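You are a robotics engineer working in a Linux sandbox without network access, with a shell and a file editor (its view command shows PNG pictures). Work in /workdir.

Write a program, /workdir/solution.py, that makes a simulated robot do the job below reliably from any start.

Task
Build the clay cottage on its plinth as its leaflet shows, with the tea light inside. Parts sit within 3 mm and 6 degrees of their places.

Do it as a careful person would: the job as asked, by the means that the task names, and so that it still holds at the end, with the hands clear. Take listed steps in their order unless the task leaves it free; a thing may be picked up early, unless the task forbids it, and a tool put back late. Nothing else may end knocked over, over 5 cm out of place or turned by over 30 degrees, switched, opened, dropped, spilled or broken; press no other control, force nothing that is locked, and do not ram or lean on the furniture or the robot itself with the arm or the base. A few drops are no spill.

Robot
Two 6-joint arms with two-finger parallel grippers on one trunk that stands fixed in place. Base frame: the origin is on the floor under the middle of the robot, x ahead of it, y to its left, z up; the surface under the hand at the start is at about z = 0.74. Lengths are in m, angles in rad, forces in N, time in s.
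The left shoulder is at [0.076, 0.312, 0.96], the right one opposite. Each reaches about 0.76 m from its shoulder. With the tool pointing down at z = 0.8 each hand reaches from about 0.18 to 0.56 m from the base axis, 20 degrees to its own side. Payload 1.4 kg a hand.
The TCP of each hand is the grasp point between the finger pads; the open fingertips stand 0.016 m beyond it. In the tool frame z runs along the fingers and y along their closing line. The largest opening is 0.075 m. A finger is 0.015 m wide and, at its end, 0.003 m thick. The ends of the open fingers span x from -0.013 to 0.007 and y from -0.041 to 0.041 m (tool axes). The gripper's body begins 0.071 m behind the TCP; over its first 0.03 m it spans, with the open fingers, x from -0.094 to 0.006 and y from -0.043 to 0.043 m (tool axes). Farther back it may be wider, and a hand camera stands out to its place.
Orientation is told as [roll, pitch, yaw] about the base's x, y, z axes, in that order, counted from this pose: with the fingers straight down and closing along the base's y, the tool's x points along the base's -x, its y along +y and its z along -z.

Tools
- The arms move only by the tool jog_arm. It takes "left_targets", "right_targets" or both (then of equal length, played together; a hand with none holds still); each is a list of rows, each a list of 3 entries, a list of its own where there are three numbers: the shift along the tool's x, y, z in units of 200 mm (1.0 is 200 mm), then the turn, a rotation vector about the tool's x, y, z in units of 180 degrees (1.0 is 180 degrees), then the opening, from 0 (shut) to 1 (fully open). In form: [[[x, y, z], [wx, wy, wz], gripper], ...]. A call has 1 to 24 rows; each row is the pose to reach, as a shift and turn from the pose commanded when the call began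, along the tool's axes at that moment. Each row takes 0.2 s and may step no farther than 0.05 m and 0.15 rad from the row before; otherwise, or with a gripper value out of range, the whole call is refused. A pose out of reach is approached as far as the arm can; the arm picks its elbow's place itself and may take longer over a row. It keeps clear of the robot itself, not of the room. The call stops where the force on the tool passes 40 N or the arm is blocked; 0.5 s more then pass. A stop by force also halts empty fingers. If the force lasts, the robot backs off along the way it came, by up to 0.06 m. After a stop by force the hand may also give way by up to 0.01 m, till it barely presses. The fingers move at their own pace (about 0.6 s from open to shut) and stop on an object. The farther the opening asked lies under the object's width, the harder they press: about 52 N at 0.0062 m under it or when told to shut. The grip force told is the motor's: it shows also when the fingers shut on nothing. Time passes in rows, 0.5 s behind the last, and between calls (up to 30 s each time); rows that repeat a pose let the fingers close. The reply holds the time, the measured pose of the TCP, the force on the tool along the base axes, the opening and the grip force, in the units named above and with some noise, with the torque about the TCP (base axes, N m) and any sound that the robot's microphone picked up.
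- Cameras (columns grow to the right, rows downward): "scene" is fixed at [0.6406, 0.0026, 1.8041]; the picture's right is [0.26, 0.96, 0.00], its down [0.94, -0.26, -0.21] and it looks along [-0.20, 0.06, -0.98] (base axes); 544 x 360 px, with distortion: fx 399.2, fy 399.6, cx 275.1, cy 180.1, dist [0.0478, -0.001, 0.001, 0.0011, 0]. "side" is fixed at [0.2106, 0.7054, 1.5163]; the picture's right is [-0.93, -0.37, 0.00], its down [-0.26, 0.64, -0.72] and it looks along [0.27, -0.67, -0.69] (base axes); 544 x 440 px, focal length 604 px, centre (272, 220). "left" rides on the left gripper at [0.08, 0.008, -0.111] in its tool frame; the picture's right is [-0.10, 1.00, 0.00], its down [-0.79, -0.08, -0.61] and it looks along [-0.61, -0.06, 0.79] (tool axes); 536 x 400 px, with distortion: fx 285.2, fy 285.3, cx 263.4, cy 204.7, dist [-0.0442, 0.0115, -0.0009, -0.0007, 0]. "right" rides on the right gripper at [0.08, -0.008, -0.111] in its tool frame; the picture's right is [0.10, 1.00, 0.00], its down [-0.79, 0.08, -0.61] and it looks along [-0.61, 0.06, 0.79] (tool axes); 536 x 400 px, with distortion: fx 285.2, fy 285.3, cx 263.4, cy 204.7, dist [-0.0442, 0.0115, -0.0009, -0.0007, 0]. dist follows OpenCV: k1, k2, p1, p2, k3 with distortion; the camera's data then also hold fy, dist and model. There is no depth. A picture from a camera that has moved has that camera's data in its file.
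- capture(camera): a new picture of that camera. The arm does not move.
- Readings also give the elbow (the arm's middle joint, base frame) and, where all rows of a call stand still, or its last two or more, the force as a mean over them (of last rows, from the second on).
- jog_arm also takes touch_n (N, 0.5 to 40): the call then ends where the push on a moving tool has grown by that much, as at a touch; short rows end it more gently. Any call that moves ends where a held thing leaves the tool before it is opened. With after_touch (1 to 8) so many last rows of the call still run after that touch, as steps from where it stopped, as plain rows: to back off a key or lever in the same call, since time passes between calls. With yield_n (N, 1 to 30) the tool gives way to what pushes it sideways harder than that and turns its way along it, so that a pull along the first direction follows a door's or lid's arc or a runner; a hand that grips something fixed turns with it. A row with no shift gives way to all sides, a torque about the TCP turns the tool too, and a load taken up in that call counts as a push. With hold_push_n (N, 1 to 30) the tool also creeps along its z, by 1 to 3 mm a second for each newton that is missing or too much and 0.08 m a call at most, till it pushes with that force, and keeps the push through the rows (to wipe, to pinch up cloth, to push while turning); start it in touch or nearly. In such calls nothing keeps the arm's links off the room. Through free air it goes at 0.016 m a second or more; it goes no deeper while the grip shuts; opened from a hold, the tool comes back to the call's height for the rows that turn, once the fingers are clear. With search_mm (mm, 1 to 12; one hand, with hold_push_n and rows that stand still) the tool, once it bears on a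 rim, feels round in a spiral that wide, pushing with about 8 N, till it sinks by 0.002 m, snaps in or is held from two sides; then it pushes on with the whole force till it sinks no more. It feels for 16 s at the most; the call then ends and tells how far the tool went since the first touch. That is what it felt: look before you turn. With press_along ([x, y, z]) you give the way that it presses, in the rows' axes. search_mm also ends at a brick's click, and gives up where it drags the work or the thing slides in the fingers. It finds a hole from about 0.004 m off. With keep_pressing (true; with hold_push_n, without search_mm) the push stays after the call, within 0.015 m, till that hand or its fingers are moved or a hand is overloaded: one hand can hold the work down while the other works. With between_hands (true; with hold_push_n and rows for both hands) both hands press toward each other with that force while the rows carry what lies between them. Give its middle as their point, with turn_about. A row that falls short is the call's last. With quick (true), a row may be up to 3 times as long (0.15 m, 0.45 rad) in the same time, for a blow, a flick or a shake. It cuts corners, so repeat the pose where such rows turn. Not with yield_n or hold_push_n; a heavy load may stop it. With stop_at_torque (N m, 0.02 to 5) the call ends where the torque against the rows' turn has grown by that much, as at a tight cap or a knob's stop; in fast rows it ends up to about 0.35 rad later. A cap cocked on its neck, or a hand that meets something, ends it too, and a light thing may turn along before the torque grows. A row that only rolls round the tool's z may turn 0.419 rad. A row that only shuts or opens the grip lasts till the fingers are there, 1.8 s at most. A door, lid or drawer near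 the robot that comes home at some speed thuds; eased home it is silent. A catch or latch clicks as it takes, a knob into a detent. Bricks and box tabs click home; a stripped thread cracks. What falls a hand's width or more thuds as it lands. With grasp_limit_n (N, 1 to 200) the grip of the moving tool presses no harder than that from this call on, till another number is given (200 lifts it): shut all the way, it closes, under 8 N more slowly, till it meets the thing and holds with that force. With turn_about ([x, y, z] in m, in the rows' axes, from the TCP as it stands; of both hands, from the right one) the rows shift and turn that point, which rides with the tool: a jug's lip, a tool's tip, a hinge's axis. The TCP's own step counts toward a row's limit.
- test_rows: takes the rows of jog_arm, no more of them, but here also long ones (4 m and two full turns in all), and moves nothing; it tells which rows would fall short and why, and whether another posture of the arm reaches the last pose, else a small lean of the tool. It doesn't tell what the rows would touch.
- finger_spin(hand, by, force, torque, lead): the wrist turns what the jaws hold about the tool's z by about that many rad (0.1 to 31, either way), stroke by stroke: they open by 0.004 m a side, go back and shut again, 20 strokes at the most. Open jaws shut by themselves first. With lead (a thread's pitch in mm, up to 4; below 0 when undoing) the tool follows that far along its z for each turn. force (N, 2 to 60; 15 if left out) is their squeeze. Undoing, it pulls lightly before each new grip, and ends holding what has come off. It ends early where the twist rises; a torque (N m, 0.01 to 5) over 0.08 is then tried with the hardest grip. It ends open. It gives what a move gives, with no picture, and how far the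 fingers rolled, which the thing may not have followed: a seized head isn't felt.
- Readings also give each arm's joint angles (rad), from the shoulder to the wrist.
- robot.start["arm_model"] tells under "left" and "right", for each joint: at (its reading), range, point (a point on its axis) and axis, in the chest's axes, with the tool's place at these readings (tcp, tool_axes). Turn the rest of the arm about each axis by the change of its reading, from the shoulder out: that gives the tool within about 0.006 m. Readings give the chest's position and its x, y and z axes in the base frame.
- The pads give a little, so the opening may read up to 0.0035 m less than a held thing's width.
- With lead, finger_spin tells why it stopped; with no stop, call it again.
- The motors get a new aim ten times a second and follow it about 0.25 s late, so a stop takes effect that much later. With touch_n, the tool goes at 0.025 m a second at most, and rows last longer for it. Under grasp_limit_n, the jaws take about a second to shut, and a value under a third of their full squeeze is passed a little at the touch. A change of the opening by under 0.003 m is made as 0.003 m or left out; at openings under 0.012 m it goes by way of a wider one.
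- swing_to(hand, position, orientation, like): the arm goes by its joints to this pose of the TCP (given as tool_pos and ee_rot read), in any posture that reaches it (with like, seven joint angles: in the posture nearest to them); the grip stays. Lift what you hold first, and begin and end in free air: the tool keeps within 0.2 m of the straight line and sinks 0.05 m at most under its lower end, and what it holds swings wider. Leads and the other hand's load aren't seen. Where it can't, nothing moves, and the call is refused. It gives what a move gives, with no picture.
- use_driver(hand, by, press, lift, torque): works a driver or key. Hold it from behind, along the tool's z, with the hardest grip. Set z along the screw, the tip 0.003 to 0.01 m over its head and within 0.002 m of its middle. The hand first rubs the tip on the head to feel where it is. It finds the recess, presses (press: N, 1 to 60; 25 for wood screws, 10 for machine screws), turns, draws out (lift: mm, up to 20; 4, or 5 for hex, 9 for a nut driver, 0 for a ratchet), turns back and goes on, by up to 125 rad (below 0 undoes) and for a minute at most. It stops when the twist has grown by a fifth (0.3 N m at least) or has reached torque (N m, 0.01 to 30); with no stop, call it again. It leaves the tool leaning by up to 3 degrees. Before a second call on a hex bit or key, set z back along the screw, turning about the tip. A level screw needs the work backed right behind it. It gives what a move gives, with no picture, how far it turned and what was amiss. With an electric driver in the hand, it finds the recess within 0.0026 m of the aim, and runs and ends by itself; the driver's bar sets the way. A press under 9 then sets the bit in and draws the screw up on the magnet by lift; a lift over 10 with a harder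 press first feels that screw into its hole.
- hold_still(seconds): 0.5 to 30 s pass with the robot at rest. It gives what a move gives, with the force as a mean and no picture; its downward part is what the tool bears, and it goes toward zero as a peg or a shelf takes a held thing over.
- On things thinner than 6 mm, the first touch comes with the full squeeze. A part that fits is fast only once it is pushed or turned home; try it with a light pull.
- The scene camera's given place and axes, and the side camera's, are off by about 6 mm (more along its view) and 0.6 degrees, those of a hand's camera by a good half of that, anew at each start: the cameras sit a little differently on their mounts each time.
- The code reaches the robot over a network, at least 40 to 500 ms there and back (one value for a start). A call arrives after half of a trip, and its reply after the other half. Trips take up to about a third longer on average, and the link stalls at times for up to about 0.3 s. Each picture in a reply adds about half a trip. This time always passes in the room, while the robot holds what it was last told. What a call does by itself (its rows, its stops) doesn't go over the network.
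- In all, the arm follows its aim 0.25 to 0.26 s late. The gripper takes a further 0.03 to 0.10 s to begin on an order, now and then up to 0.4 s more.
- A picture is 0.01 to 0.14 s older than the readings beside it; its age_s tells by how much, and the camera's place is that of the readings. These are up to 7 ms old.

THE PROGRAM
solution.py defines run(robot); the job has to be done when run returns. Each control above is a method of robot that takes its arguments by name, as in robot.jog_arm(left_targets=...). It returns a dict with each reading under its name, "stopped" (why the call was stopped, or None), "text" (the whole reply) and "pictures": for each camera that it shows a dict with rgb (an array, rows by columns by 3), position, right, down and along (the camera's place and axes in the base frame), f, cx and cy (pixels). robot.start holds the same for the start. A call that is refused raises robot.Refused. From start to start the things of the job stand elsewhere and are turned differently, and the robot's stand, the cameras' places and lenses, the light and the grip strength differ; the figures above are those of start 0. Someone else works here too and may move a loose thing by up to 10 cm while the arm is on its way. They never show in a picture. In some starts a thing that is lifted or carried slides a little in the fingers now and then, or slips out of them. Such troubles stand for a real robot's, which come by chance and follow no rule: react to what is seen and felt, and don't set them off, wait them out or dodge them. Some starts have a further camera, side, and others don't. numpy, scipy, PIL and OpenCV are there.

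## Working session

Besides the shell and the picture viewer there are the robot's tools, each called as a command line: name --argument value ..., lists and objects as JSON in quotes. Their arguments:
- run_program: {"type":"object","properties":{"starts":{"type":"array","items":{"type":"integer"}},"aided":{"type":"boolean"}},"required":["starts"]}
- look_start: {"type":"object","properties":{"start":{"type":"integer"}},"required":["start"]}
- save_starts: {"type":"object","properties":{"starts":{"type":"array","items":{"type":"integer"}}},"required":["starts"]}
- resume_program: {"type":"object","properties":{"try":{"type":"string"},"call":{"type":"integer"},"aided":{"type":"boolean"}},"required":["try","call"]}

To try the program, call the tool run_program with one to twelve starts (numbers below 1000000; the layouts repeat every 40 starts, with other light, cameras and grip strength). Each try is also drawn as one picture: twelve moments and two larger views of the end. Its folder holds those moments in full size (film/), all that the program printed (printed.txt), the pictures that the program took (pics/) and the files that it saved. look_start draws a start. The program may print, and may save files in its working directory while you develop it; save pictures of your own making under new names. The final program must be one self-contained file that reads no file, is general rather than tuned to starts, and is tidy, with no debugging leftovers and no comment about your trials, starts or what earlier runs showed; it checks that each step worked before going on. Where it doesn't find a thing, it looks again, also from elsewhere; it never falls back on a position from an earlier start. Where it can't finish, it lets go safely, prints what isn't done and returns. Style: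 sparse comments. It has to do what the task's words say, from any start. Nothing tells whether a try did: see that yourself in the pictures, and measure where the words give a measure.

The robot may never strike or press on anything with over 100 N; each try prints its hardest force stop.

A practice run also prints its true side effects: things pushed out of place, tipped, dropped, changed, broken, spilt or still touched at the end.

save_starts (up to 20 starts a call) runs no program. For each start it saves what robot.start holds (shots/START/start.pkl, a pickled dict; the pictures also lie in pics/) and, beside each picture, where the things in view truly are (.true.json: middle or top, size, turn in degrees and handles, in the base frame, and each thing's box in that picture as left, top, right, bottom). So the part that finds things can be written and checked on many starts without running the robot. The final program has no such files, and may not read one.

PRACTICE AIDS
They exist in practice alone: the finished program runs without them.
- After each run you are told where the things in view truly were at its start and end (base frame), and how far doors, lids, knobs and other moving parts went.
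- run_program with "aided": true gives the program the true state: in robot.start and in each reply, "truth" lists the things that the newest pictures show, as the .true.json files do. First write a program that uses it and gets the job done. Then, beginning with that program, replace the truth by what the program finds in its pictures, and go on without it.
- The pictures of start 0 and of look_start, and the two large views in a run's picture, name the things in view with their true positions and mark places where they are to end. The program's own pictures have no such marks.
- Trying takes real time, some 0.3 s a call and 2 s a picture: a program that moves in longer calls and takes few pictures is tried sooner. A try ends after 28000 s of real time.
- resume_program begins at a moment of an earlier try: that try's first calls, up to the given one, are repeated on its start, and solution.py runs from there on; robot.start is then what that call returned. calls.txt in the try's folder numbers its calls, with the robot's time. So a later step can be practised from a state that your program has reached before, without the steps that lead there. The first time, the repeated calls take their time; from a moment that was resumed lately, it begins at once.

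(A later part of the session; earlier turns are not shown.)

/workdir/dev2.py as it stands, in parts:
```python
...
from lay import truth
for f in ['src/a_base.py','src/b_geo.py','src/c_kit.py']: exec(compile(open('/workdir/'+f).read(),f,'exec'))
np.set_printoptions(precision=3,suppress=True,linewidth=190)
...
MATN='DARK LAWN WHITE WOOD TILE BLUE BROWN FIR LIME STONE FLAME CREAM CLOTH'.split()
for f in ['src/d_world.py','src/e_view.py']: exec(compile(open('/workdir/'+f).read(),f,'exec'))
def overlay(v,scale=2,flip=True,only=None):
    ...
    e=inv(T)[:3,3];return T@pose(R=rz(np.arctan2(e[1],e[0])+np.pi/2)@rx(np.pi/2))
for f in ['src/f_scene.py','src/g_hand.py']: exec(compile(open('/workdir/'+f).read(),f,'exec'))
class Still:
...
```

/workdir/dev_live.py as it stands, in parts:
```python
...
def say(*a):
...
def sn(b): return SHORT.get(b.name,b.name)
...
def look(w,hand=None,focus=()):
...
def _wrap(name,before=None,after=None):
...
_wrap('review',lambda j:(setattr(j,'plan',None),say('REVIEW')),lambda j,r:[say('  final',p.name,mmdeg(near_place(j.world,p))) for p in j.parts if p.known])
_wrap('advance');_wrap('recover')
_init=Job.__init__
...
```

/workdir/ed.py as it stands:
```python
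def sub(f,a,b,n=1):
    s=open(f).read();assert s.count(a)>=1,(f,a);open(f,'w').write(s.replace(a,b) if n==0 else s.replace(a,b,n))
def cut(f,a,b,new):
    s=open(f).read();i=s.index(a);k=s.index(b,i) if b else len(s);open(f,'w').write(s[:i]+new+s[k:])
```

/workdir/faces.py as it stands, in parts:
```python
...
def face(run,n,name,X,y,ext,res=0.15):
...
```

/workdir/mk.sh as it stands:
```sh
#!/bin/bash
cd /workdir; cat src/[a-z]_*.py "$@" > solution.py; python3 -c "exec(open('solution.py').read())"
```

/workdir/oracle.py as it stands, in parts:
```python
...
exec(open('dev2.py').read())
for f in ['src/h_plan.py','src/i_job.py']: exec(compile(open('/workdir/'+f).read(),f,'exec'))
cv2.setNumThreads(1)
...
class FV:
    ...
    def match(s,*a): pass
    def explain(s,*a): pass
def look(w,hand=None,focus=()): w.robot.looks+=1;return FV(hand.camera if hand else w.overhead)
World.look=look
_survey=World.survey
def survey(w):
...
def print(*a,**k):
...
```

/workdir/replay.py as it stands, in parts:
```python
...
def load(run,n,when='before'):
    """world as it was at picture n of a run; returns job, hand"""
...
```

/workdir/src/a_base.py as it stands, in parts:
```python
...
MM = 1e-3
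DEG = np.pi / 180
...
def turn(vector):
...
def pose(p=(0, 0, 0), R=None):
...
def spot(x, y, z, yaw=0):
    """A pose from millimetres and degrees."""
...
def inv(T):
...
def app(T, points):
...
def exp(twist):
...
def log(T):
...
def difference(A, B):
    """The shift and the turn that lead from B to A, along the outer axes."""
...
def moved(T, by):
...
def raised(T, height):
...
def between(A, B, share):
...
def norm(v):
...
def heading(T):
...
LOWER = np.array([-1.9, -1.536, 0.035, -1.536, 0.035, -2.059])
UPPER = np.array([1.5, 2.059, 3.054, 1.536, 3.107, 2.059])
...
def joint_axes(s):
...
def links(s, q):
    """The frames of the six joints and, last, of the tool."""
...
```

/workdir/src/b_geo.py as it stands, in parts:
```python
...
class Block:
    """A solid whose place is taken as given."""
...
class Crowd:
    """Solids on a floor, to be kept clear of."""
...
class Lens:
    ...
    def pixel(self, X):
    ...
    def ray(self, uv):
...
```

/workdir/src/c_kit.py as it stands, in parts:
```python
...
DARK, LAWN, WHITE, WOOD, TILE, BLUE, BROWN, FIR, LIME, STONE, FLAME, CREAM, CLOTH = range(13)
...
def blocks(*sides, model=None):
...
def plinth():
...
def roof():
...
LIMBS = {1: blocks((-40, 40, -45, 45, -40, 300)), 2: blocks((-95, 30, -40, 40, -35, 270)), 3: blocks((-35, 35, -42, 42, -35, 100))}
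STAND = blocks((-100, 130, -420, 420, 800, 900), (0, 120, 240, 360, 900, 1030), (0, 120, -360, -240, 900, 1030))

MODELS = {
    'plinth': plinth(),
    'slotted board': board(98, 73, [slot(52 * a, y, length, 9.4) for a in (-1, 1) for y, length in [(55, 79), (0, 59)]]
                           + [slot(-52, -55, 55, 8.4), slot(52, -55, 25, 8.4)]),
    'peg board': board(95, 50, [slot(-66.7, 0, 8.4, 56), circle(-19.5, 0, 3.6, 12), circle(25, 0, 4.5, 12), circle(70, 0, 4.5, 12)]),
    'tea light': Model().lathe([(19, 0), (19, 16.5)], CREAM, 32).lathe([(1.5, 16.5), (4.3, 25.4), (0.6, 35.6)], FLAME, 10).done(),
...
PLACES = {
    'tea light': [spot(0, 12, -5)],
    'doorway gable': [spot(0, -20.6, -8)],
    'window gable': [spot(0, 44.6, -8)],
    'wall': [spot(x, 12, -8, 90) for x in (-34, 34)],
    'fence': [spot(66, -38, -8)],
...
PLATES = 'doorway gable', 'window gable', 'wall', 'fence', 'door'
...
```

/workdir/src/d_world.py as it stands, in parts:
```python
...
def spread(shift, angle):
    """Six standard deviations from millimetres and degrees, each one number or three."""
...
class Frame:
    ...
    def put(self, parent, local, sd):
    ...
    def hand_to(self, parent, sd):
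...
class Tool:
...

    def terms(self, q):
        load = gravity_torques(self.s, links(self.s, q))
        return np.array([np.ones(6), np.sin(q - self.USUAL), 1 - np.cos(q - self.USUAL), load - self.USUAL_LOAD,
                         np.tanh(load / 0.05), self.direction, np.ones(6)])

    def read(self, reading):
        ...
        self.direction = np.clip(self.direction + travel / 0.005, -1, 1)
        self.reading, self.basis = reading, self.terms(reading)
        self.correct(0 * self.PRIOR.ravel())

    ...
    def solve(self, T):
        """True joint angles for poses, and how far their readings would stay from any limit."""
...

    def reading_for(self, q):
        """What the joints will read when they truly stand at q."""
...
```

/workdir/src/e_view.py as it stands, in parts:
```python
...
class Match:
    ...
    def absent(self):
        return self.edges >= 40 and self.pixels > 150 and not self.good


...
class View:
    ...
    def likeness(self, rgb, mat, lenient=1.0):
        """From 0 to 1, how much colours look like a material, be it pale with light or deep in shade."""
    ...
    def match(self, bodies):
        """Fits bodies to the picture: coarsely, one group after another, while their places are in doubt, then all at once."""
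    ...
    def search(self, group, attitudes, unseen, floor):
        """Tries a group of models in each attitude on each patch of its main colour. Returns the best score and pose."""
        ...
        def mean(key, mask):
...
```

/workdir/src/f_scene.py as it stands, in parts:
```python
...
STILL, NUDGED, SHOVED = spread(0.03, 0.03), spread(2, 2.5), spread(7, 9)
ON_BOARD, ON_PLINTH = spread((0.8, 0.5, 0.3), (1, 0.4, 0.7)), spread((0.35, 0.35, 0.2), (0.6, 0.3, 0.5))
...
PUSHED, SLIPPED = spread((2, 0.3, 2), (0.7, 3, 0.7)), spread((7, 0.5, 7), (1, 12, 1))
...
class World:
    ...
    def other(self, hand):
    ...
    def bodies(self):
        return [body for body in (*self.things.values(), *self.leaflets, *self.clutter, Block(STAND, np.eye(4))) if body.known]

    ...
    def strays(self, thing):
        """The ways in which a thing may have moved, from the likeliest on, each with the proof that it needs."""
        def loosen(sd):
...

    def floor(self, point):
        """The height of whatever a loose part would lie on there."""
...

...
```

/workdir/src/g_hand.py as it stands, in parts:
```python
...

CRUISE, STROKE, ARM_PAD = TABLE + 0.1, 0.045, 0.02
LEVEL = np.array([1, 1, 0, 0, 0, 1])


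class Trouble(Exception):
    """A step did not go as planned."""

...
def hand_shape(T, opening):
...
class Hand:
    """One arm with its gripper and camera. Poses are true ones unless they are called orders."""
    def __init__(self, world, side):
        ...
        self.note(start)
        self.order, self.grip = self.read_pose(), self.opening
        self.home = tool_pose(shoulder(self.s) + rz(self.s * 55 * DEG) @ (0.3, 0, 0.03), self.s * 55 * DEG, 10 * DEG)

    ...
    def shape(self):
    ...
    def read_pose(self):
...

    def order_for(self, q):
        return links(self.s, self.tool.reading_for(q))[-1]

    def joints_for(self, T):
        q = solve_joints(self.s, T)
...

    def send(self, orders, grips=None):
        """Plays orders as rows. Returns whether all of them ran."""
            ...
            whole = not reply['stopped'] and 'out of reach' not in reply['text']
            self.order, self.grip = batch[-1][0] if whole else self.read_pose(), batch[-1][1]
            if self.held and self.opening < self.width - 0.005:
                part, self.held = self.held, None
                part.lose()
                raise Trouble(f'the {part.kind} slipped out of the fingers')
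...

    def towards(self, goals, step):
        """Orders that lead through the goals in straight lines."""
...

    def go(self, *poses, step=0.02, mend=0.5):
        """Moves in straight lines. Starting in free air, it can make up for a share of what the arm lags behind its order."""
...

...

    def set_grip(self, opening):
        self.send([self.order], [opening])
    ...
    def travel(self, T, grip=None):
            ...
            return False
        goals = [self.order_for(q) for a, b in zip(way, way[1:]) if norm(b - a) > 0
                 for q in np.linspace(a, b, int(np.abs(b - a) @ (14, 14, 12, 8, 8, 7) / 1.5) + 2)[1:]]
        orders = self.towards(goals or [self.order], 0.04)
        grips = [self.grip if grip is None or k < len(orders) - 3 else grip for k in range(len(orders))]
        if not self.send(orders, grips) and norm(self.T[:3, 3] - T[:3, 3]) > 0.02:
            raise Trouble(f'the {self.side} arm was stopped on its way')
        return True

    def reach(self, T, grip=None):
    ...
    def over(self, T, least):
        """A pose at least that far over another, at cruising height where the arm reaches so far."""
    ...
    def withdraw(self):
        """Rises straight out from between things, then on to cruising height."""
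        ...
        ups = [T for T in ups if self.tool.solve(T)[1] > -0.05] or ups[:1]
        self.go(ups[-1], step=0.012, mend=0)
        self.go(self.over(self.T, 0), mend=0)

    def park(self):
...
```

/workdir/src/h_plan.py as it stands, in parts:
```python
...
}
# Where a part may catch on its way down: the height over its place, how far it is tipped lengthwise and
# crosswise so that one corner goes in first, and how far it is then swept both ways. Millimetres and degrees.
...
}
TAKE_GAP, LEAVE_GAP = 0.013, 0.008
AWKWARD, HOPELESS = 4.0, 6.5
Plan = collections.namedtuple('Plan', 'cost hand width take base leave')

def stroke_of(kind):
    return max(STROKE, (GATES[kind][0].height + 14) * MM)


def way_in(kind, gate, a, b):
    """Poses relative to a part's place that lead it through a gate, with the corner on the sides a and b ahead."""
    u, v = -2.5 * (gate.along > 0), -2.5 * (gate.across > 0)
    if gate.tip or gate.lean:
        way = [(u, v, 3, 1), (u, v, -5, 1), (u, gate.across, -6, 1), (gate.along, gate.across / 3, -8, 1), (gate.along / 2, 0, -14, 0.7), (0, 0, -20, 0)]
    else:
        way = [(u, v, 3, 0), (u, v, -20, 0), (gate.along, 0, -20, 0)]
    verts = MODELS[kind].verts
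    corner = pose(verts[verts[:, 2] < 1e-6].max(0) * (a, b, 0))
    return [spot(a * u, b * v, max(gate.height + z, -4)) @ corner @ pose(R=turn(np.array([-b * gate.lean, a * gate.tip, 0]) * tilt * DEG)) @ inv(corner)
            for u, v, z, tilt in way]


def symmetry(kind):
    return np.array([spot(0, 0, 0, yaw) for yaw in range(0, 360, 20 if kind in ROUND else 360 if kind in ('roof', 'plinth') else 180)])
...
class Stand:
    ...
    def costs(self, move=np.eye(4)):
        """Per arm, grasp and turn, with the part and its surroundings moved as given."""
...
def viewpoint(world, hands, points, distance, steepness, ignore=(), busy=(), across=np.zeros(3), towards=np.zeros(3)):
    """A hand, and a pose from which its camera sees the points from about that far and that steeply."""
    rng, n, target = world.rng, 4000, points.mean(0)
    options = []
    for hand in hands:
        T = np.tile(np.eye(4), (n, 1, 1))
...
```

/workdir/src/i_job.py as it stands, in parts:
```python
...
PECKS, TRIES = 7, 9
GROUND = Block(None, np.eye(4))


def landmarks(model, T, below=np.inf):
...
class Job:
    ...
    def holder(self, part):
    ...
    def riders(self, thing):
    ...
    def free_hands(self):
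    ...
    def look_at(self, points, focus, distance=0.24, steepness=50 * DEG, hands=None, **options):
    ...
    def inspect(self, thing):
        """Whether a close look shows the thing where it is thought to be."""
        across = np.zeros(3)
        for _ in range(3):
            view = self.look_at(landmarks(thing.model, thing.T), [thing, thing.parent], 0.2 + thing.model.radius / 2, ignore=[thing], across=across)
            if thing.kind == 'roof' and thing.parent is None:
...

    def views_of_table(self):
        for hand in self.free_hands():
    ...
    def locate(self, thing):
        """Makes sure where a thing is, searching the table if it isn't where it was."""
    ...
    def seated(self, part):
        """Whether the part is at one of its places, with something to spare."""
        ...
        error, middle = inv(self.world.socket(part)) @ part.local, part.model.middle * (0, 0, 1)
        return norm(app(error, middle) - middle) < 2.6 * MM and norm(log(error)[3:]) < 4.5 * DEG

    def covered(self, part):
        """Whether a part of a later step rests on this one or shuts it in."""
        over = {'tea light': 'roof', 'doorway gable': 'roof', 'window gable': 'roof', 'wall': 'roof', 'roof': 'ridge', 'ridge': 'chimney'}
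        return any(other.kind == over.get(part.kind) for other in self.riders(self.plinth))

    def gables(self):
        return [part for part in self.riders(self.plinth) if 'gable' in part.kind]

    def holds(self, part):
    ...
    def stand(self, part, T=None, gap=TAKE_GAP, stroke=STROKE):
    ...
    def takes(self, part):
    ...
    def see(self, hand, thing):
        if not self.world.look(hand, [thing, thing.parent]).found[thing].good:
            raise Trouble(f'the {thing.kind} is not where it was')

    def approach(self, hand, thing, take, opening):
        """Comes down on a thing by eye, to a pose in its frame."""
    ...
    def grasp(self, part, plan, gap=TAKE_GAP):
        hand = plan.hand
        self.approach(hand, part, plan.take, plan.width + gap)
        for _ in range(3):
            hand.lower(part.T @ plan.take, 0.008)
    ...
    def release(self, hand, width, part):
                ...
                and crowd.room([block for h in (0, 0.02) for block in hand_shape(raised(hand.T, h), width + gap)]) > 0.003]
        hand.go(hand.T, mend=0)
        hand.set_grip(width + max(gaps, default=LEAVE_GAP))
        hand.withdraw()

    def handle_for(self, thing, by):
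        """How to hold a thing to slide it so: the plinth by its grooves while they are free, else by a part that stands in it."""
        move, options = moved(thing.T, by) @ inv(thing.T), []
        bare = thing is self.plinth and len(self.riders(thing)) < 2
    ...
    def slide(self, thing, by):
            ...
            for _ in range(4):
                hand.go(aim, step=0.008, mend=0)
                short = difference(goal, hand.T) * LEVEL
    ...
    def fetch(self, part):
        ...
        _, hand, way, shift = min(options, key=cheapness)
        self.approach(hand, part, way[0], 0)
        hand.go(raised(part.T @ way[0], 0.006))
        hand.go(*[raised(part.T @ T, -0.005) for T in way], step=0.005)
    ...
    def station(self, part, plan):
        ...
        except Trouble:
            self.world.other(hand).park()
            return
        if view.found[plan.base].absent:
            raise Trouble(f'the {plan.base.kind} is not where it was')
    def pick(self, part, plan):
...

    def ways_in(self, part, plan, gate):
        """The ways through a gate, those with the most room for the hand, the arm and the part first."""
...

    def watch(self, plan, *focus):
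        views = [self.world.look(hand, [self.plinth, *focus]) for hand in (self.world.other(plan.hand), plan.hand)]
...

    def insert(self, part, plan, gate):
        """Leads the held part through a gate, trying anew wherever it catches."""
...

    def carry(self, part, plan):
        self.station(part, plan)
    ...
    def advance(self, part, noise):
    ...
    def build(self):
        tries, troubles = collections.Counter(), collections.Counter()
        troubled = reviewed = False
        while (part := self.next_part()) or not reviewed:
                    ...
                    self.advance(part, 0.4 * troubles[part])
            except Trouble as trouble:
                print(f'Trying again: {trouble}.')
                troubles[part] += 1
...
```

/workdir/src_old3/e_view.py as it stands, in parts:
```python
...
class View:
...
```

```bash
cd /workdir && rm -rf src_old4 && cp -r src src_old4 && cat > /tmp/e1.py <<'EOF'
import sys;sys.path.insert(0,'/workdir')
from ed import *
A,C,E,F,G,H,I=['src/'+f for f in('a_base.py','c_kit.py','e_view.py','f_scene.py','g_hand.py','h_plan.py','i_job.py')]
import glob
src={f:open(f).read() for f in glob.glob('src/*.py')}
where=lambda s:[f for f in src if s in src[f]][0]
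f=where('def reading_for')
sub(f,"def terms(self, q):","def terms(self, q, direction):")
sub(f,"np.tanh(load / 0.05), self.direction, np.ones(6)])","np.tanh(load / 0.05), direction, np.ones(6)])")
sub(f,"self.terms(reading)","self.terms(reading, self.direction)")
cut(f,"    def reading_for",None if src[f].rstrip().endswith(".sum(0)") else "\n\n# ----",'''    def readings_for(self, postures):
        """What the joints will read as they truly pass through these postures."""
        errors, last, direction, readings = self.errors.copy(), self.q, self.direction, []
        for q in postures:
            errors[-1] *= np.exp(-np.abs(q - last) / 0.15 - norm(q - last) / 0.6)
            direction, last = np.clip(direction + (q - last) / 0.005, -1, 1), q
            readings.append(q - (errors * self.terms(q - self.q + self.reading, direction)).sum(0))
        return np.array(readings)
''')
f=where('STAND = blocks')
sub(f,"(0, 120, -360, -240, 900, 1030))\n","(0, 120, -360, -240, 900, 1030))\nTRUNK = blocks((-100, 168, -420, 420, 790, 1070))\n")
sub(F,"*self.clutter, Block(STAND, np.eye(4))) if","*self.clutter, Block(TRUNK, np.eye(4))) if")
sub(E,"self.pixels > 150 and not self.good","self.pixels > 150 and self.fit + self.fill / 2 < 0.85 and not self.good")

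sub(G,"TABLE + 0.1, 0.045, 0.02\n","TABLE + 0.1, 0.045, 0.045\n")
sub(G,"LEVEL = np.array([1, 1, 0, 0, 0, 1])\n","""LEVEL = np.array([1, 1, 0, 0, 0, 1])
# Per joint: the torque per radian that it lags behind its order, and how far friction lets it lag.
STIFFNESS = np.array([80, 80, 80, 10, 10, 10])
STICKING = np.array([1.8, 6.5, 4, 3, 3, 2.8]) * 1e-3
""")
sub(G,"        self.order, self.grip = self.read_pose(), self.opening\n","        self.order = self.aim = self.read_pose()\n        self.grip = self.opening\n")
cut(G,"    def order_for","    def joints_for",'''    def orders_for(self, postures):
        """Orders that lead through true postures, each joint being told a little more for its friction."""
        readings = self.tool.readings_for(postures).clip(LOWER + 0.012, UPPER - 0.012)
        steps = np.diff([self.tool.reading, *readings], axis=0)
        self.aim = links(self.s, readings[-1])[-1]
        return [links(self.s, q)[-1] for q in readings + STICKING * (steps / STICKING / 0.3).clip(-1, 1)]

''')
sub(G,"    def send(self, orders",'''    def pressing(self, T, point, force):
        """The posture to aim at so that the soft arm, held up at a pose, pushes with a force at a point."""
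        q = self.joints_for(T)
        torques = [F[:3, :3] @ axis @ np.cross(point - F[:3, 3], force) for F, axis in zip(links(self.s, q), joint_axes(self.s))]
        return q + torques / STIFFNESS

    def send(self, orders''')
sub(G,"""            self.order, self.grip = batch[-1][0] if whole else self.read_pose(), batch[-1][1]
""","""            self.order, self.grip = batch[-1]
            if not whole:
                self.order = self.aim = self.read_pose()
""")
cut(G,"    def go(self","    def set_grip",'''    def follow(self, postures, step):
        return self.send(self.towards(self.orders_for(postures), step))

    def go(self, *poses, step=0.02):
        return self.follow([self.joints_for(T) for T in poses], step)

    def settle(self, free=True):
        """Learns from where a move has ended what the robot takes its order to be. Large gaps count only in free air."""
        gap = difference(self.read_pose(), self.aim)
        usual = gap.clip(-spread(3, 1), spread(3, 1))
        self.order = moved(self.order, 0.3 * usual + (gap - usual) * free)

    def lower(self, T, step=0.02):
        """Goes down through what should be free air, a short way at a time."""
        start = self.T
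        count = int((start[2, 3] - T[2, 3]) / 0.026) + 1 if start[2, 3] > T[2, 3] else 1
        for k in range(count):
            goal = between(start, T, (k + 1) / count)
            self.go(goal, step=step)
            if self.T[2, 3] > goal[2, 3] + 0.008:
                self.go(raised(self.T, 0.01))
                raise Trouble(f'the {self.side} hand came down on something')
            self.settle(False)

''')
cut(G,"        goals = [self.order_for(q)","        grips = [self.grip if grip is None",'''        postures = [q for a, b in zip(way, way[1:]) if norm(b - a) > 0
                    for q in np.linspace(a, b, int(np.abs(b - a) @ (14, 14, 12, 8, 8, 7) / 1.5) + 2)[1:]]
        orders = self.towards(self.orders_for(postures or [goal]), 0.04)
''')
sub(G,"""was stopped on its way')
        return True""","""was stopped on its way')
        self.settle()
        return True""")
sub(G,"""        self.go(ups[-1], step=0.012, mend=0)
        self.go(self.over(self.T, 0), mend=0)
""","""        self.go(ups[-1], step=0.012)
        self.go(self.over(self.T, 0))
        self.settle()
""")

cut(H,"# Where a part may catch","TAKE_GAP, LEAVE_GAP",'''# A move sets a part's leading corner off its place by u, v and z, with the part tipped lengthwise and leaning
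# crosswise, and pushes it along, across and down. Millimetres, degrees and newtons.
Move = collections.namedtuple('Move', 'u v z tip lean along across down', defaults=(0,) * 5)
# Where a part may catch: the move to wait in, the stages that lead on, and the height and the play that show it is through.
Gate = collections.namedtuple('Gate', 'hover stages through play', defaults=(np.inf,))
HOME = Move(0, 0, 0, down=3)


def across_groove(u, tip, rest):
    """A leaning plate is swept over a groove till its lower edge meets the far side, and is stood up in it."""
    return [[Move(u, -2.5, 7.3, tip, 8), Move(u, -2.5, 7.3, tip, 8, down=2.5), Move(u, 0.4, 6, tip, 8, across=3.5, down=2.5)],
            [Move(u, 0.4, max(rest, 4), tip, 8, across=0.7, down=2.5), Move(u, 0, rest, tip, down=2.5)]]


def along_groove(tip, rest):
    """A tipped part is pushed on till its lower end meets the end of its hollow, and is set level."""
    return [[Move(0.4, 0, rest - 0.5, tip, along=3, down=1.5)], [Move(0.4, 0, rest / 3, 0.6 * tip, along=2.5, down=2), HOME]]


def groove(u, tip, rest):
    return Gate(Move(u, -2.5, 12, tip, 8), across_groove(u, tip, rest) + along_groove(tip, rest), 4)


def hole(depth, play=np.inf):
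    return Gate(Move(0, 0, depth + 3), [[Move(0, 0, depth - 5)], [HOME]], depth / 2, play)


GATES = {
    'tea light': [Gate(Move(-3, 0, 8, 8), [[Move(-3, 0, 2.5, 8), Move(-3, 0, 2.5, 8, down=2)]] + along_groove(8, 2), 2.8)],
    'doorway gable': [groove(-3, 5, 1.6)],
    'window gable': [groove(-3, 5, 1.6)],
    # A wall first passes between the gables; at the end it pushes each gable's foot, which sets them upright.
    'wall': [Gate(Move(-2.5, 0, 68, 8), [[Move(-2.5, 0, 60, 8), Move(1.2, 0, 57, 8)], [Move(0.6, 0, 51, 5.6), Move(0, 0, 45)]], 56),
             Gate(Move(0, -2.5, 12, 0, 8), across_groove(0, 0, 2.5) + [[Move(0.6, 0, 2.5, along=2.2)], [Move(-0.6, 0, 2.5, along=-2.2)], [HOME]], 4)],
    'fence': [groove(-3, 6, 2.9)],
    'door': [groove(-2.5, 8.5, 5)],
    'roof': [Gate(Move(-5, 0, 5), [[Move(-5, 0, 0), Move(-5, 0, 0, down=1.5), Move(0, 0, 0, down=1.5)]], 2.8, 1.5)],
    'ridge': [hole(9, 1.5)],
    'chimney': [hole(8)],
    'poplar': [hole(10)],
    'round tree': [hole(10)],
}
ONTO_TABLE = Gate(Move(0, 0, 8), [[Move(0, 0, -5)]], 7)
''')
cut(H,"def stroke_of","def symmetry",'''def stroke_of(kind):
    return max(STROKE, (GATES[kind][0].hover.z + 11) * MM)


def sole(kind):
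    return MODELS[kind].verts[MODELS[kind].verts[:, 2] < 1e-6]


def lead(kind, move, a, b):
    """A move with the corner on the sides a and b ahead: the part's pose from its place, that corner, and the force."""
    corner = sole(kind).max(0) * (a * (move.tip > 0), b * (move.lean > 0), 0)
    tilt = pose(R=turn(np.array([-b * move.lean, a * move.tip, 0]) * DEG))
    offset = spot(a * move.u, b * move.v, move.z) @ pose(corner) @ tilt @ pose(-corner)
    return offset, corner, np.array([a * move.along, b * move.across, -move.down])


''')
sub(H,"    rng, n, target = world.rng, 4000, points.mean(0)\n","""    rng, n, target = world.rng, 4000, points.mean(0)
    busy = [*busy, *(block for hand in world.hands if hand.held for block in hand.shape())]
""")

sub(I,"hand.go(hand.T, mend=0)","hand.go(hand.T)")
sub(I,"hand.go(aim, step=0.008, mend=0)","hand.go(aim, step=0.008)")
cut(I,"    def ways_in","    def watch",'''    def sides(self, part, plan, gate):
        """The corners that may lead through a gate, those that leave most room for the hand, the arm and the part first."""
        hand, leave, options = plan.hand, plan.base.T @ plan.leave, []
        crowd = Crowd([body for body in self.world.bodies() if body is not part and body is not self.plinth], 0)
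        for a, b in itertools.product((1, -1) if gate.hover.tip else (1,), (1, -1) if gate.hover.lean else (1,)):
            poses = np.array([leave @ lead(part.kind, move, a, b)[0] for move in [gate.hover] + [stage[-1] for stage in gate.stages[:3]]])
            tools = poses @ inv(part.local)
            room = crowd.room([block for T in tools for block in hand_shape(T, hand.opening)])
            beside = crowd.room([Block(part.model, T) for T in poses])
            inward = 'gable' in part.kind and b * leave[:3, 1] @ (self.world['tea light'].T - leave)[:3, 3] > 0
            cramped = np.exp(-room / 0.002) + np.exp(-hand.tool.solve(tools)[1].min() / 0.06)
            options.append((cramped - 100 * min(beside, 0.003) + 0.5 * inward, (a, b)))
        return [sides for cost, sides in sorted(options) if cost < min(options)[0] + 0.3]

''')
cut(I,"    def insert","    def carry",'''    def feel_in(self, part, plan, gate, place, sides):
        """One go at a gate, which is given up as soon as the part's leading corner is held up or strays."""
        hand = plan.hand

        def posture(move):
            offset, corner, force = lead(part.kind, move, *sides)
            T = plan.base.T @ place @ offset
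            return hand.pressing(T @ inv(part.local), app(T, corner), (plan.base.T @ place)[:3, :3] @ force)

        hand.lower(links(hand.s, posture(gate.hover))[-1], 0.008)
        self.watch(plan)
        for stage in [[gate.hover] + gate.stages[0]] + gate.stages[1:]:
            hand.follow([posture(move) for move in stage], 0.004)
            offset, corner, _ = lead(part.kind, stage[-1], *sides)
            gap = app(inv(plan.base.T @ place) @ part.T, corner) - app(offset, corner)
            if gap[2] > 0.003 or norm(gap[:2]) > 0.006:
                break
        hand.go(hand.T, step=0.008)
        part.loosen(PUSHED / 2)
        hand.tool.loosen(0.7)
        self.watch(plan)

    def insert(self, part, plan, gate):
        """Leads the held part through a gate, trying anew wherever it catches."""
        hand, sides = plan.hand, self.sides(part, plan, gate)
        for peck in range(PECKS):
            aside = exp(self.world.rng.normal(0, spread(0.6, 0.4) * LEVEL) * (peck > 1))
            self.feel_in(part, plan, gate, plan.leave @ aside, sides[peck % len(sides)])
            offset = inv(plan.base.T @ plan.leave) @ part.T
            heights = app(offset, sole(part.kind))[:, 2]
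            if heights.max() < gate.through * MM and abs(offset[1, 3]) < gate.play * MM:
                return
            hand.go(raised(hand.T, max((gate.hover.z + 2) * MM - heights.min(), 0)), step=0.008)
        hand.go(plan.base.T @ plan.leave @ pose((0, 0, stroke_of(part.kind))) @ inv(part.local), step=0.008)
        raise Trouble(f'the {part.kind} does not go into its place')

    def place(self, part, plan):
        """Brings the held part to a pose on a base, lets go, and sees that it stays there."""
        hand, base = plan.hand, plan.base
        gates = [ONTO_TABLE] if base is GROUND else GATES[part.kind]
        entry = plan.leave @ spot(0, 0, gates[0].hover.z + 11)
        hand.reach(hand.over(base.T @ entry @ inv(part.local), 0.006))
        if not any(self.watch(plan, base)[0].found[thing].good for thing in (base, part)):
            self.station(part, plan)
        hand.lower(base.T @ entry @ inv(part.local))
        self.watch(plan)
        for gate in gates:
            self.insert(part, plan, gate)
        part.hand_to(None if base is GROUND else self.plinth, spread(0.7, 1))
        if base is self.plinth and part.kind not in ('roof', 'ridge'):
            part.put(base, self.world.socket(part), ON_PLINTH)
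        hand.held = None
        self.release(hand, hand.width, part)
        if not any(view.found[part].good for view in self.watch(plan, part, *self.gables())):
            self.locate(part)

    def straighten(self, part, noise):
        """Pinches a plate that leans in its groove and stands it upright. Returns whether it was such a plate, and in reach."""
        socket = self.world.socket(part)
        if part.kind not in PLATES or norm((inv(socket) @ part.local)[:3, 3]) > 0.003:
            return False
        target = self.stand(part, self.plinth.T @ socket, LEAVE_GAP)
        total = self.takes(part) + target.costs() + target.base_costs[:, None] + self.world.rng.uniform(0, noise, target.closeness.shape)
        h, g, k = np.unravel_index(total.argmin(), total.shape)
        if np.isinf(total[h, g, k]):
            return False
        hand, plan = self.hands[h], Plan(total[h, g, k], self.hands[h], target.widths[g], target.turns[k] @ target.G[g], None, None)
        self.grasp(part, plan)
        upright = self.plinth.T @ socket
        hand.follow([hand.pressing(upright @ inv(part.T) @ hand.T, upright[:3, 3], (0, 0, -2))], 0.004)
        part.put(self.plinth, socket, ON_PLINTH)
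        self.release(hand, plan.width, part)
        self.locate(part)
        return True

''')
sub(I,"""        return norm(app(error, middle) - middle) < 2.6 * MM and""","""        return norm(app(error, middle) - middle) < (3 if self.covered(part) else 2.2) * MM and""")
cut(I,"        over = {'tea light'","\n\n    def gables","        return any(other.kind == COVERS.get(part.kind) for other in self.riders(self.plinth))")
sub(I,"GROUND = Block(None, np.eye(4))\n","""GROUND = Block(None, np.eye(4))
COVERS = {'tea light': 'roof', 'doorway gable': 'roof', 'window gable': 'roof', 'wall': 'roof', 'roof': 'ridge', 'ridge': 'chimney'}
""")
sub(I,"""        if not self.world.look(hand, [thing, thing.parent]).found[thing].good:
""","""        found = self.world.look(hand, [thing, thing.parent]).found
        if found[thing].absent or not (found[thing].good or found[thing.parent].good):
""")
sub(I,"""        hand = plan.hand
        self.grasp(handle, plan, gap)""","""        hand = plan.hand
        self.world.other(hand).park()
        self.grasp(handle, plan, gap)""")
sub(I,"""        self.approach(hand, part, way[0], 0)
        hand.go(raised(part.T @ way[0], 0.006))""","""        self.world.other(hand).park()
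        self.approach(hand, part, way[0], 0)
        hand.go(raised(part.T @ way[0], 0.006))""")
sub(I,"""                hand.withdraw()
        self.locate(self.plinth)
""","""                hand.withdraw()
        for hand in self.free_hands():
            hand.park()
        self.locate(self.plinth)
""")
cut(I,"        across = np.zeros(3)\n        for _ in range(3):\n            view = self.look_at(landmarks(thing.model","    def views_of_table",'''        across, ends_alike = np.zeros(3), thing.kind == 'roof' and thing.parent is None
        for side in -1, 1, -1:
            view = self.look_at(landmarks(thing.model, thing.T), [thing, thing.parent], 0.2 + thing.model.radius / 2, ignore=[thing],
                                across=across, towards=side * ends_alike * thing.T[:3, 0])
            if view.found[thing].absent or view.found[thing].good and (not ends_alike or self.world.face(view, thing)):
                return view.found[thing].good
            across = view.camera.T[:3, 2] * (2, 2, 0) * (not ends_alike)
        return view.found[thing].good

''')
sub(F,"    def floor(self",'''    def face(self, view, roof):
        """Tells a roof's eaves from its top by the dormer's blue window. Returns whether that showed."""
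        window = np.array([(7.8 - 0.56 * z, y, 15.3 + z) for y in (-3, 0, 3) for z in (-1.5, 0, 1)]) * MM
        for half_turns in 0, 1:
            T = roof.T @ spot(0, 0, 0, 180 * half_turns)
            if np.mean(view.likeness(view.lens.pick(view.flat, view.lens.pixel(app(inv(view.camera.T) @ T, window))), BLUE, 1.5) > 0.4) > 0.5:
                if half_turns:
                    roof.put(None, T, NUDGED * (1, 1, 0.2, 0.1, 0.1, 1))
                    view.match([roof])
                return True
        return False

    def floor(self''')
cut(I,"        troubled = reviewed = False","            except Trouble as trouble:\n                print(f'Trying",'''        troubled, reviewed = False, set()
        while (part := self.next_part()) or None not in reviewed:
            tries[part] += 1
            if tries[part] > TRIES:
                return
            stage = part and part.kind
            try:
                if troubled or part and not part.known:
                    self.recover(part or self.plinth)
                troubled = False
                if stage in {None, *COVERS.values()} - reviewed and not self.holder(part or self.plinth):
                    self.review()
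                    reviewed.add(stage)
                elif not self.seated(part):
                    reviewed.discard(None)
                    self.advance(part, 0.4 * troubles[part])
''')
EOF
python3 /tmp/e1.py && grep -n "mend\|order_for\|way_in\|\.height" src/*.py dev_live.py oracle.py; sed -n '/def build/,/def finish/p' src/i_job.py
```

```text
dev_live.py:71:_wrap('insert',lambda j,p,plan,g:(say('INSERT',p.name,g.height),setattr(j,'n0',_N[0])),lambda j,r,p,plan,g:say('IN',sn(p),g.height,(_N[0]-j.n0)//4))
    def build(self):
        tries, troubles = collections.Counter(), collections.Counter()
        troubled, reviewed = False, set()
        while (part := self.next_part()) or None not in reviewed:
            tries[part] += 1
            if tries[part] > TRIES:
                return
            stage = part and part.kind
            try:
                if troubled or part and not part.known:
                    self.recover(part or self.plinth)
                troubled = False
                if stage in {None, *COVERS.values()} - reviewed and not self.holder(part or self.plinth):
                    self.review()
                    reviewed.add(stage)
                elif not self.seated(part):
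                    reviewed.discard(None)
                    self.advance(part, 0.4 * troubles[part])
            except Trouble as trouble:
                print(f'Trying again: {trouble}.')
                troubles[part] += 1
                troubled = True

    def finish(self):
```

```bash
cd /workdir && cat > /tmp/e2.py <<'EOF'
import sys;sys.path.insert(0,'/workdir')
from ed import *
I='src/i_job.py';D='dev_live.py'
sub(I,"b * leave[:3, 1] @ (self.world['tea light'].T - leave)[:3, 3] > 0","b * (inv(plan.leave) @ PLACES['tea light'][0])[1, 3] > 0")
cut(I,"        def posture(move):","        for stage in [[gate.hover]",'''        def posture(move):
            offset, corner, force = lead(part.kind, move, *sides)
            goal = plan.base.T @ place
            return hand.pressing(goal @ offset @ inv(part.local), app(goal @ offset, corner), goal[:3, :3] @ force)

        hand.lower(plan.base.T @ place @ lead(part.kind, gate.hover, *sides)[0] @ inv(part.local), 0.008)
        self.watch(plan)
''')
sub(D,"say('INSERT',p.name,g.height)","say('INSERT',p.name,g.hover.z)")
sub(D,"say('IN',sn(p),g.height,","say('IN',sn(p),g.hover.z,")
sub(D,"_wrap('advance')","""def _corner(j):
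    p,plan,g,place,sides=j.feel;E=inv(plan.base.T@plan.leave)@p.T;c=lead(p.kind,g.hover,*sides)[1];d=(app(E,c)-c)*1e3*(*sides,1);r=log(E)[3:]*57.3
    return '(%.1f %.1f %.1f t%.1f l%.1f)'%(*d,r[1]*sides[0],-r[0]*sides[1])
_fi=Job.feel_in
def feel_in(j,p,plan,g,place,sides):
    j.feel=(p,plan,g,place,sides);j.trail=[];P0=j.plinth.T
    try: _fi(j,p,plan,g,place,sides)
    finally: say('  FEEL',sn(p),sides,*j.trail,'seen',_corner(j) if p.known else '','pl %.1f'%(norm((j.plinth.T-P0)[:2,3])*1e3));j.feel=None
Job.feel_in=feel_in;Job.feel=None
_fo=Hand.follow
def follow(h,postures,step):
    j=_J[0];log_=j.feel and step==0.004
    if log_ and not j.trail: j.trail.append(_corner(j))
    r=_fo(h,postures,step)
    if log_: j.trail.append(_corner(j))
    return r
Hand.follow=follow
_wrap('advance')""")
sub('oracle.py',"    def explain(s,*a): pass\n","    def explain(s,*a): pass\nWorld.face=lambda *a:True\nHand.pressing=lambda h,T,p,f:h.joints_for(T)\n")
EOF
python3 /tmp/e2.py && ./mk.sh dev_live.py && (timeout 560 python3 oracle.py '[0,3,5]' > /tmp/o1.txt 2>&1 & timeout 560 python3 oracle.py '[7,9,38]' > /tmp/o2.txt 2>&1; wait); cat /tmp/o1.txt /tmp/o2.txt
```

```text
0 OK cpu 129 sim 1076 looks 326 calls 454 SLIDE plin [-40, -73] -8 plih:R0.1/15 teat:L2.1/30 SLIDE slot [-48, 1] 0 wal1:L1.1/8 dooe:L0.2/8 SLIDE slot [32, 0] 0 wal1:L0.9/7 wine:L2.3/45 wal1:L2.2/30 wal2:L2.2/30 fene:L1.0/22>23 (NOWATCH) door:L0.4/0 RELAY roo1:R0.8/38 roo1:R0.5/-8>28 RELAY (w61,23) roo2:R0.8/30 roo2:R0.7/37>3 (NOWATCH) ride:R1.1/7>8 chiy:R0.4/7>8 roue:R0.5/7>8 popr:R0.3/0
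3 OK cpu 146 sim 1133 looks 309 calls 435 RELAY (NOWATCH) (NOWATCH) (w50,33) teat:L0.1/8 SLIDE plin [-182, -25] 13 plih:L0.7/38 teat:L0.1/8 SLIDE slot [-33, -1] 0 wal1:L1.1/15 (NOWATCH) dooe:L0.2/7>8 wine:L0.2/15 wal1:L2.2/30 wal2:L2.2/30 fene:L0.6/15 door:L0.5/0 roo1:R0.6/30>-5 (NOWATCH) roo2:R2.9/38>30 ride:R1.1/7>8 chiy:R0.4/7>8 roue:R0.5/-7>-8 popr:R0.3/7>8
5 OK cpu 166 sim 1033 looks 290 calls 404 SLIDE plin [-139, 51] -71 plih:R0.1/15 teat:L0.2/15 SLIDE slot [-27, 4] 0 wal1:L1.1/15 (NOWATCH) dooe:L0.2/15 wine:L0.3/22>23 wal1:L2.2/30 wal2:L2.2/30 (NOWATCH) fene:L0.4/8 door:L0.5/0 (NOWATCH) (NOWATCH) (NOWATCH) roo1:L0.6/0>35 roo2:R0.7/38>3 ride:R1.1/7>8 chiy:R0.4/8 (NOWATCH) (w42,27) popr:R0.3/0 roue:R0.4/-7>-8
7 OK cpu 149 sim 1009 looks 312 calls 426 teat:L0.1/8 SLIDE slot [-27, 18] 0 wal1:L1.1/8 wine:L0.3/15 dooe:L0.2/15 wal2:L2.2/30 wal1:L2.2/30 door:L1.4/-8 RELAY fene:L0.1/8 (NOWATCH) (NOWATCH) (w48,22) fene:R0.7/0 roo2:R0.8/30>-5 RELAY roo1:L1.5/45 roo1:L0.6/-15>20 ride:R1.1/7>8 chiy:R0.4/7>8 popr:R0.3/0 roue:R0.5/7>8
9 OK cpu 165 sim 1117 looks 315 calls 445 SLIDE plin [-128, -3] -22 plih:L0.2/23 (NOWATCH) teat:L0.1/8 SLIDE slot [-79, 5] 0 door:L1.3/7 wine:L0.2/15 dooe:L0.3/22>23 SLIDE slot [64, -3] 0 wal2:L0.9/7 wal2:L2.2/30 wal1:L2.1/30 (w42,25) door:L0.4/0 fene:L1.7/45 roo1:R3.3/53>41 RELAY roo2:R2.5/30 (NOWATCH) (NOWATCH) (NOWATCH) roo2:L1.3/45>10 (NOWATCH) ride:R1.2/15 chiy:R0.5/15 popr:R0.6/15 roue:R0.5/-7>-8
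38 OK cpu 156 sim 952 looks 284 calls 385 teat:L0.3/0 (NOWATCH) dooe:L0.1/8 (NOWATCH) (w42,31) wine:L0.1/7>8 wal1:L2.2/30 (w44,25) wal2:L2.2/30 (w47,23) fene:L0.5/0 door:L0.4/0 roo2:R0.6/-8>28 RELAY roo1:R0.1/8 (NOWATCH) (NOWATCH) (NOWATCH) roo1:L0.8/30>-5 (NOWATCH) (NOWATCH) (NOWATCH) ride:L1.1/8 chiy:R0.5/15 popr:R0.7/0 (NOWATCH) (NOWATCH) (NOWATCH) roue:L1.0/37>38
```

```bash
cd /workdir && cat > /tmp/f.py <<'EOF'
exec(open('/workdir/replay.py').read())
import re
for d in sorted(glob.glob('/workdir/runs/015_*')):
    run=d.split('/')[-1];L=open(d+'/log.txt').read().split('\n');out=[]
    for a,b in zip(L,L[1:]):
        m=re.search(r'LOCATE (roof \d) True',a);n=re.search(r'#(\d+)',b)
        if m and n:
            j,h,e=load(run,int(n.group(1)),'after');w=j.world;r=w[m.group(1)]
            if not r.known or r.parent is not None: continue
            v=w.view(h);T=r.T;ray=(T[:3,3]-h.camera.T[:3,3]);ray/=norm(ray)
            window = np.array([(7.8 - 0.56 * z, y, 15.3 + z) for y in (-3, 0, 3) for z in (-1.5, 0, 1)]) * MM
            s=[np.mean(v.likeness(v.lens.pick(v.flat, v.lens.pixel(app(inv(v.camera.T) @ T@spot(0,0,0,y), window))), BLUE, 1.5)) for y in(0,180)]
            out.append('#%s %.1f:%.2f/%.2f'%(n.group(1),ray@T[:3,0],*s))
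    print(run,*out)
j,h,e=load('015_start11',361,'after');v=j.world.view(h);r=j.world['roof 2'];print(heading(r.T)*57,j.world.face(v,r),heading(r.T)*57)
EOF
python3 /tmp/f.py
```

```text
015_start0 #14 -0.6:0.86/0.05 #15 -0.6:0.92/0.06
015_start1 #14 0.7:0.07/0.09 #15 -0.6:0.92/0.06 #178 0.3:0.10/0.08
015_start10 #14 0.2:0.73/0.09 #15 0.1:0.60/0.07 #242 0.5:0.03/0.08 #263 0.5:0.02/0.07 #267 0.4:0.01/0.07 #271 0.4:0.04/0.07
015_start11 #14 -0.4:0.96/0.07 #15 -0.3:0.91/0.09
015_start28 #14 0.4:0.05/0.06 #15 0.1:0.74/0.06
015_start3 #14 0.0:0.85/0.09 #15 0.3:0.24/0.06
015_start39 #14 0.3:0.04/0.07 #15 0.8:0.07/0.08
015_start5 #14 -0.2:0.08/0.61 #15 0.7:0.07/0.08
015_start6 #14 -0.1:0.96/0.09 #15 -0.3:0.95/0.05
015_start7 #14 0.3:0.35/0.09 #15 0.5:0.06/0.09
015_start8 #14 -0.5:0.91/0.08 #15 -0.3:0.95/0.07
015_start9 #14 0.4:0.07/0.10 #15 0.3:0.23/0.07
-82.61521343904842 True -82.61521343904842
```

```bash
cd /workdir && ./mk.sh dev_live.py
```

```text
(no output)
```

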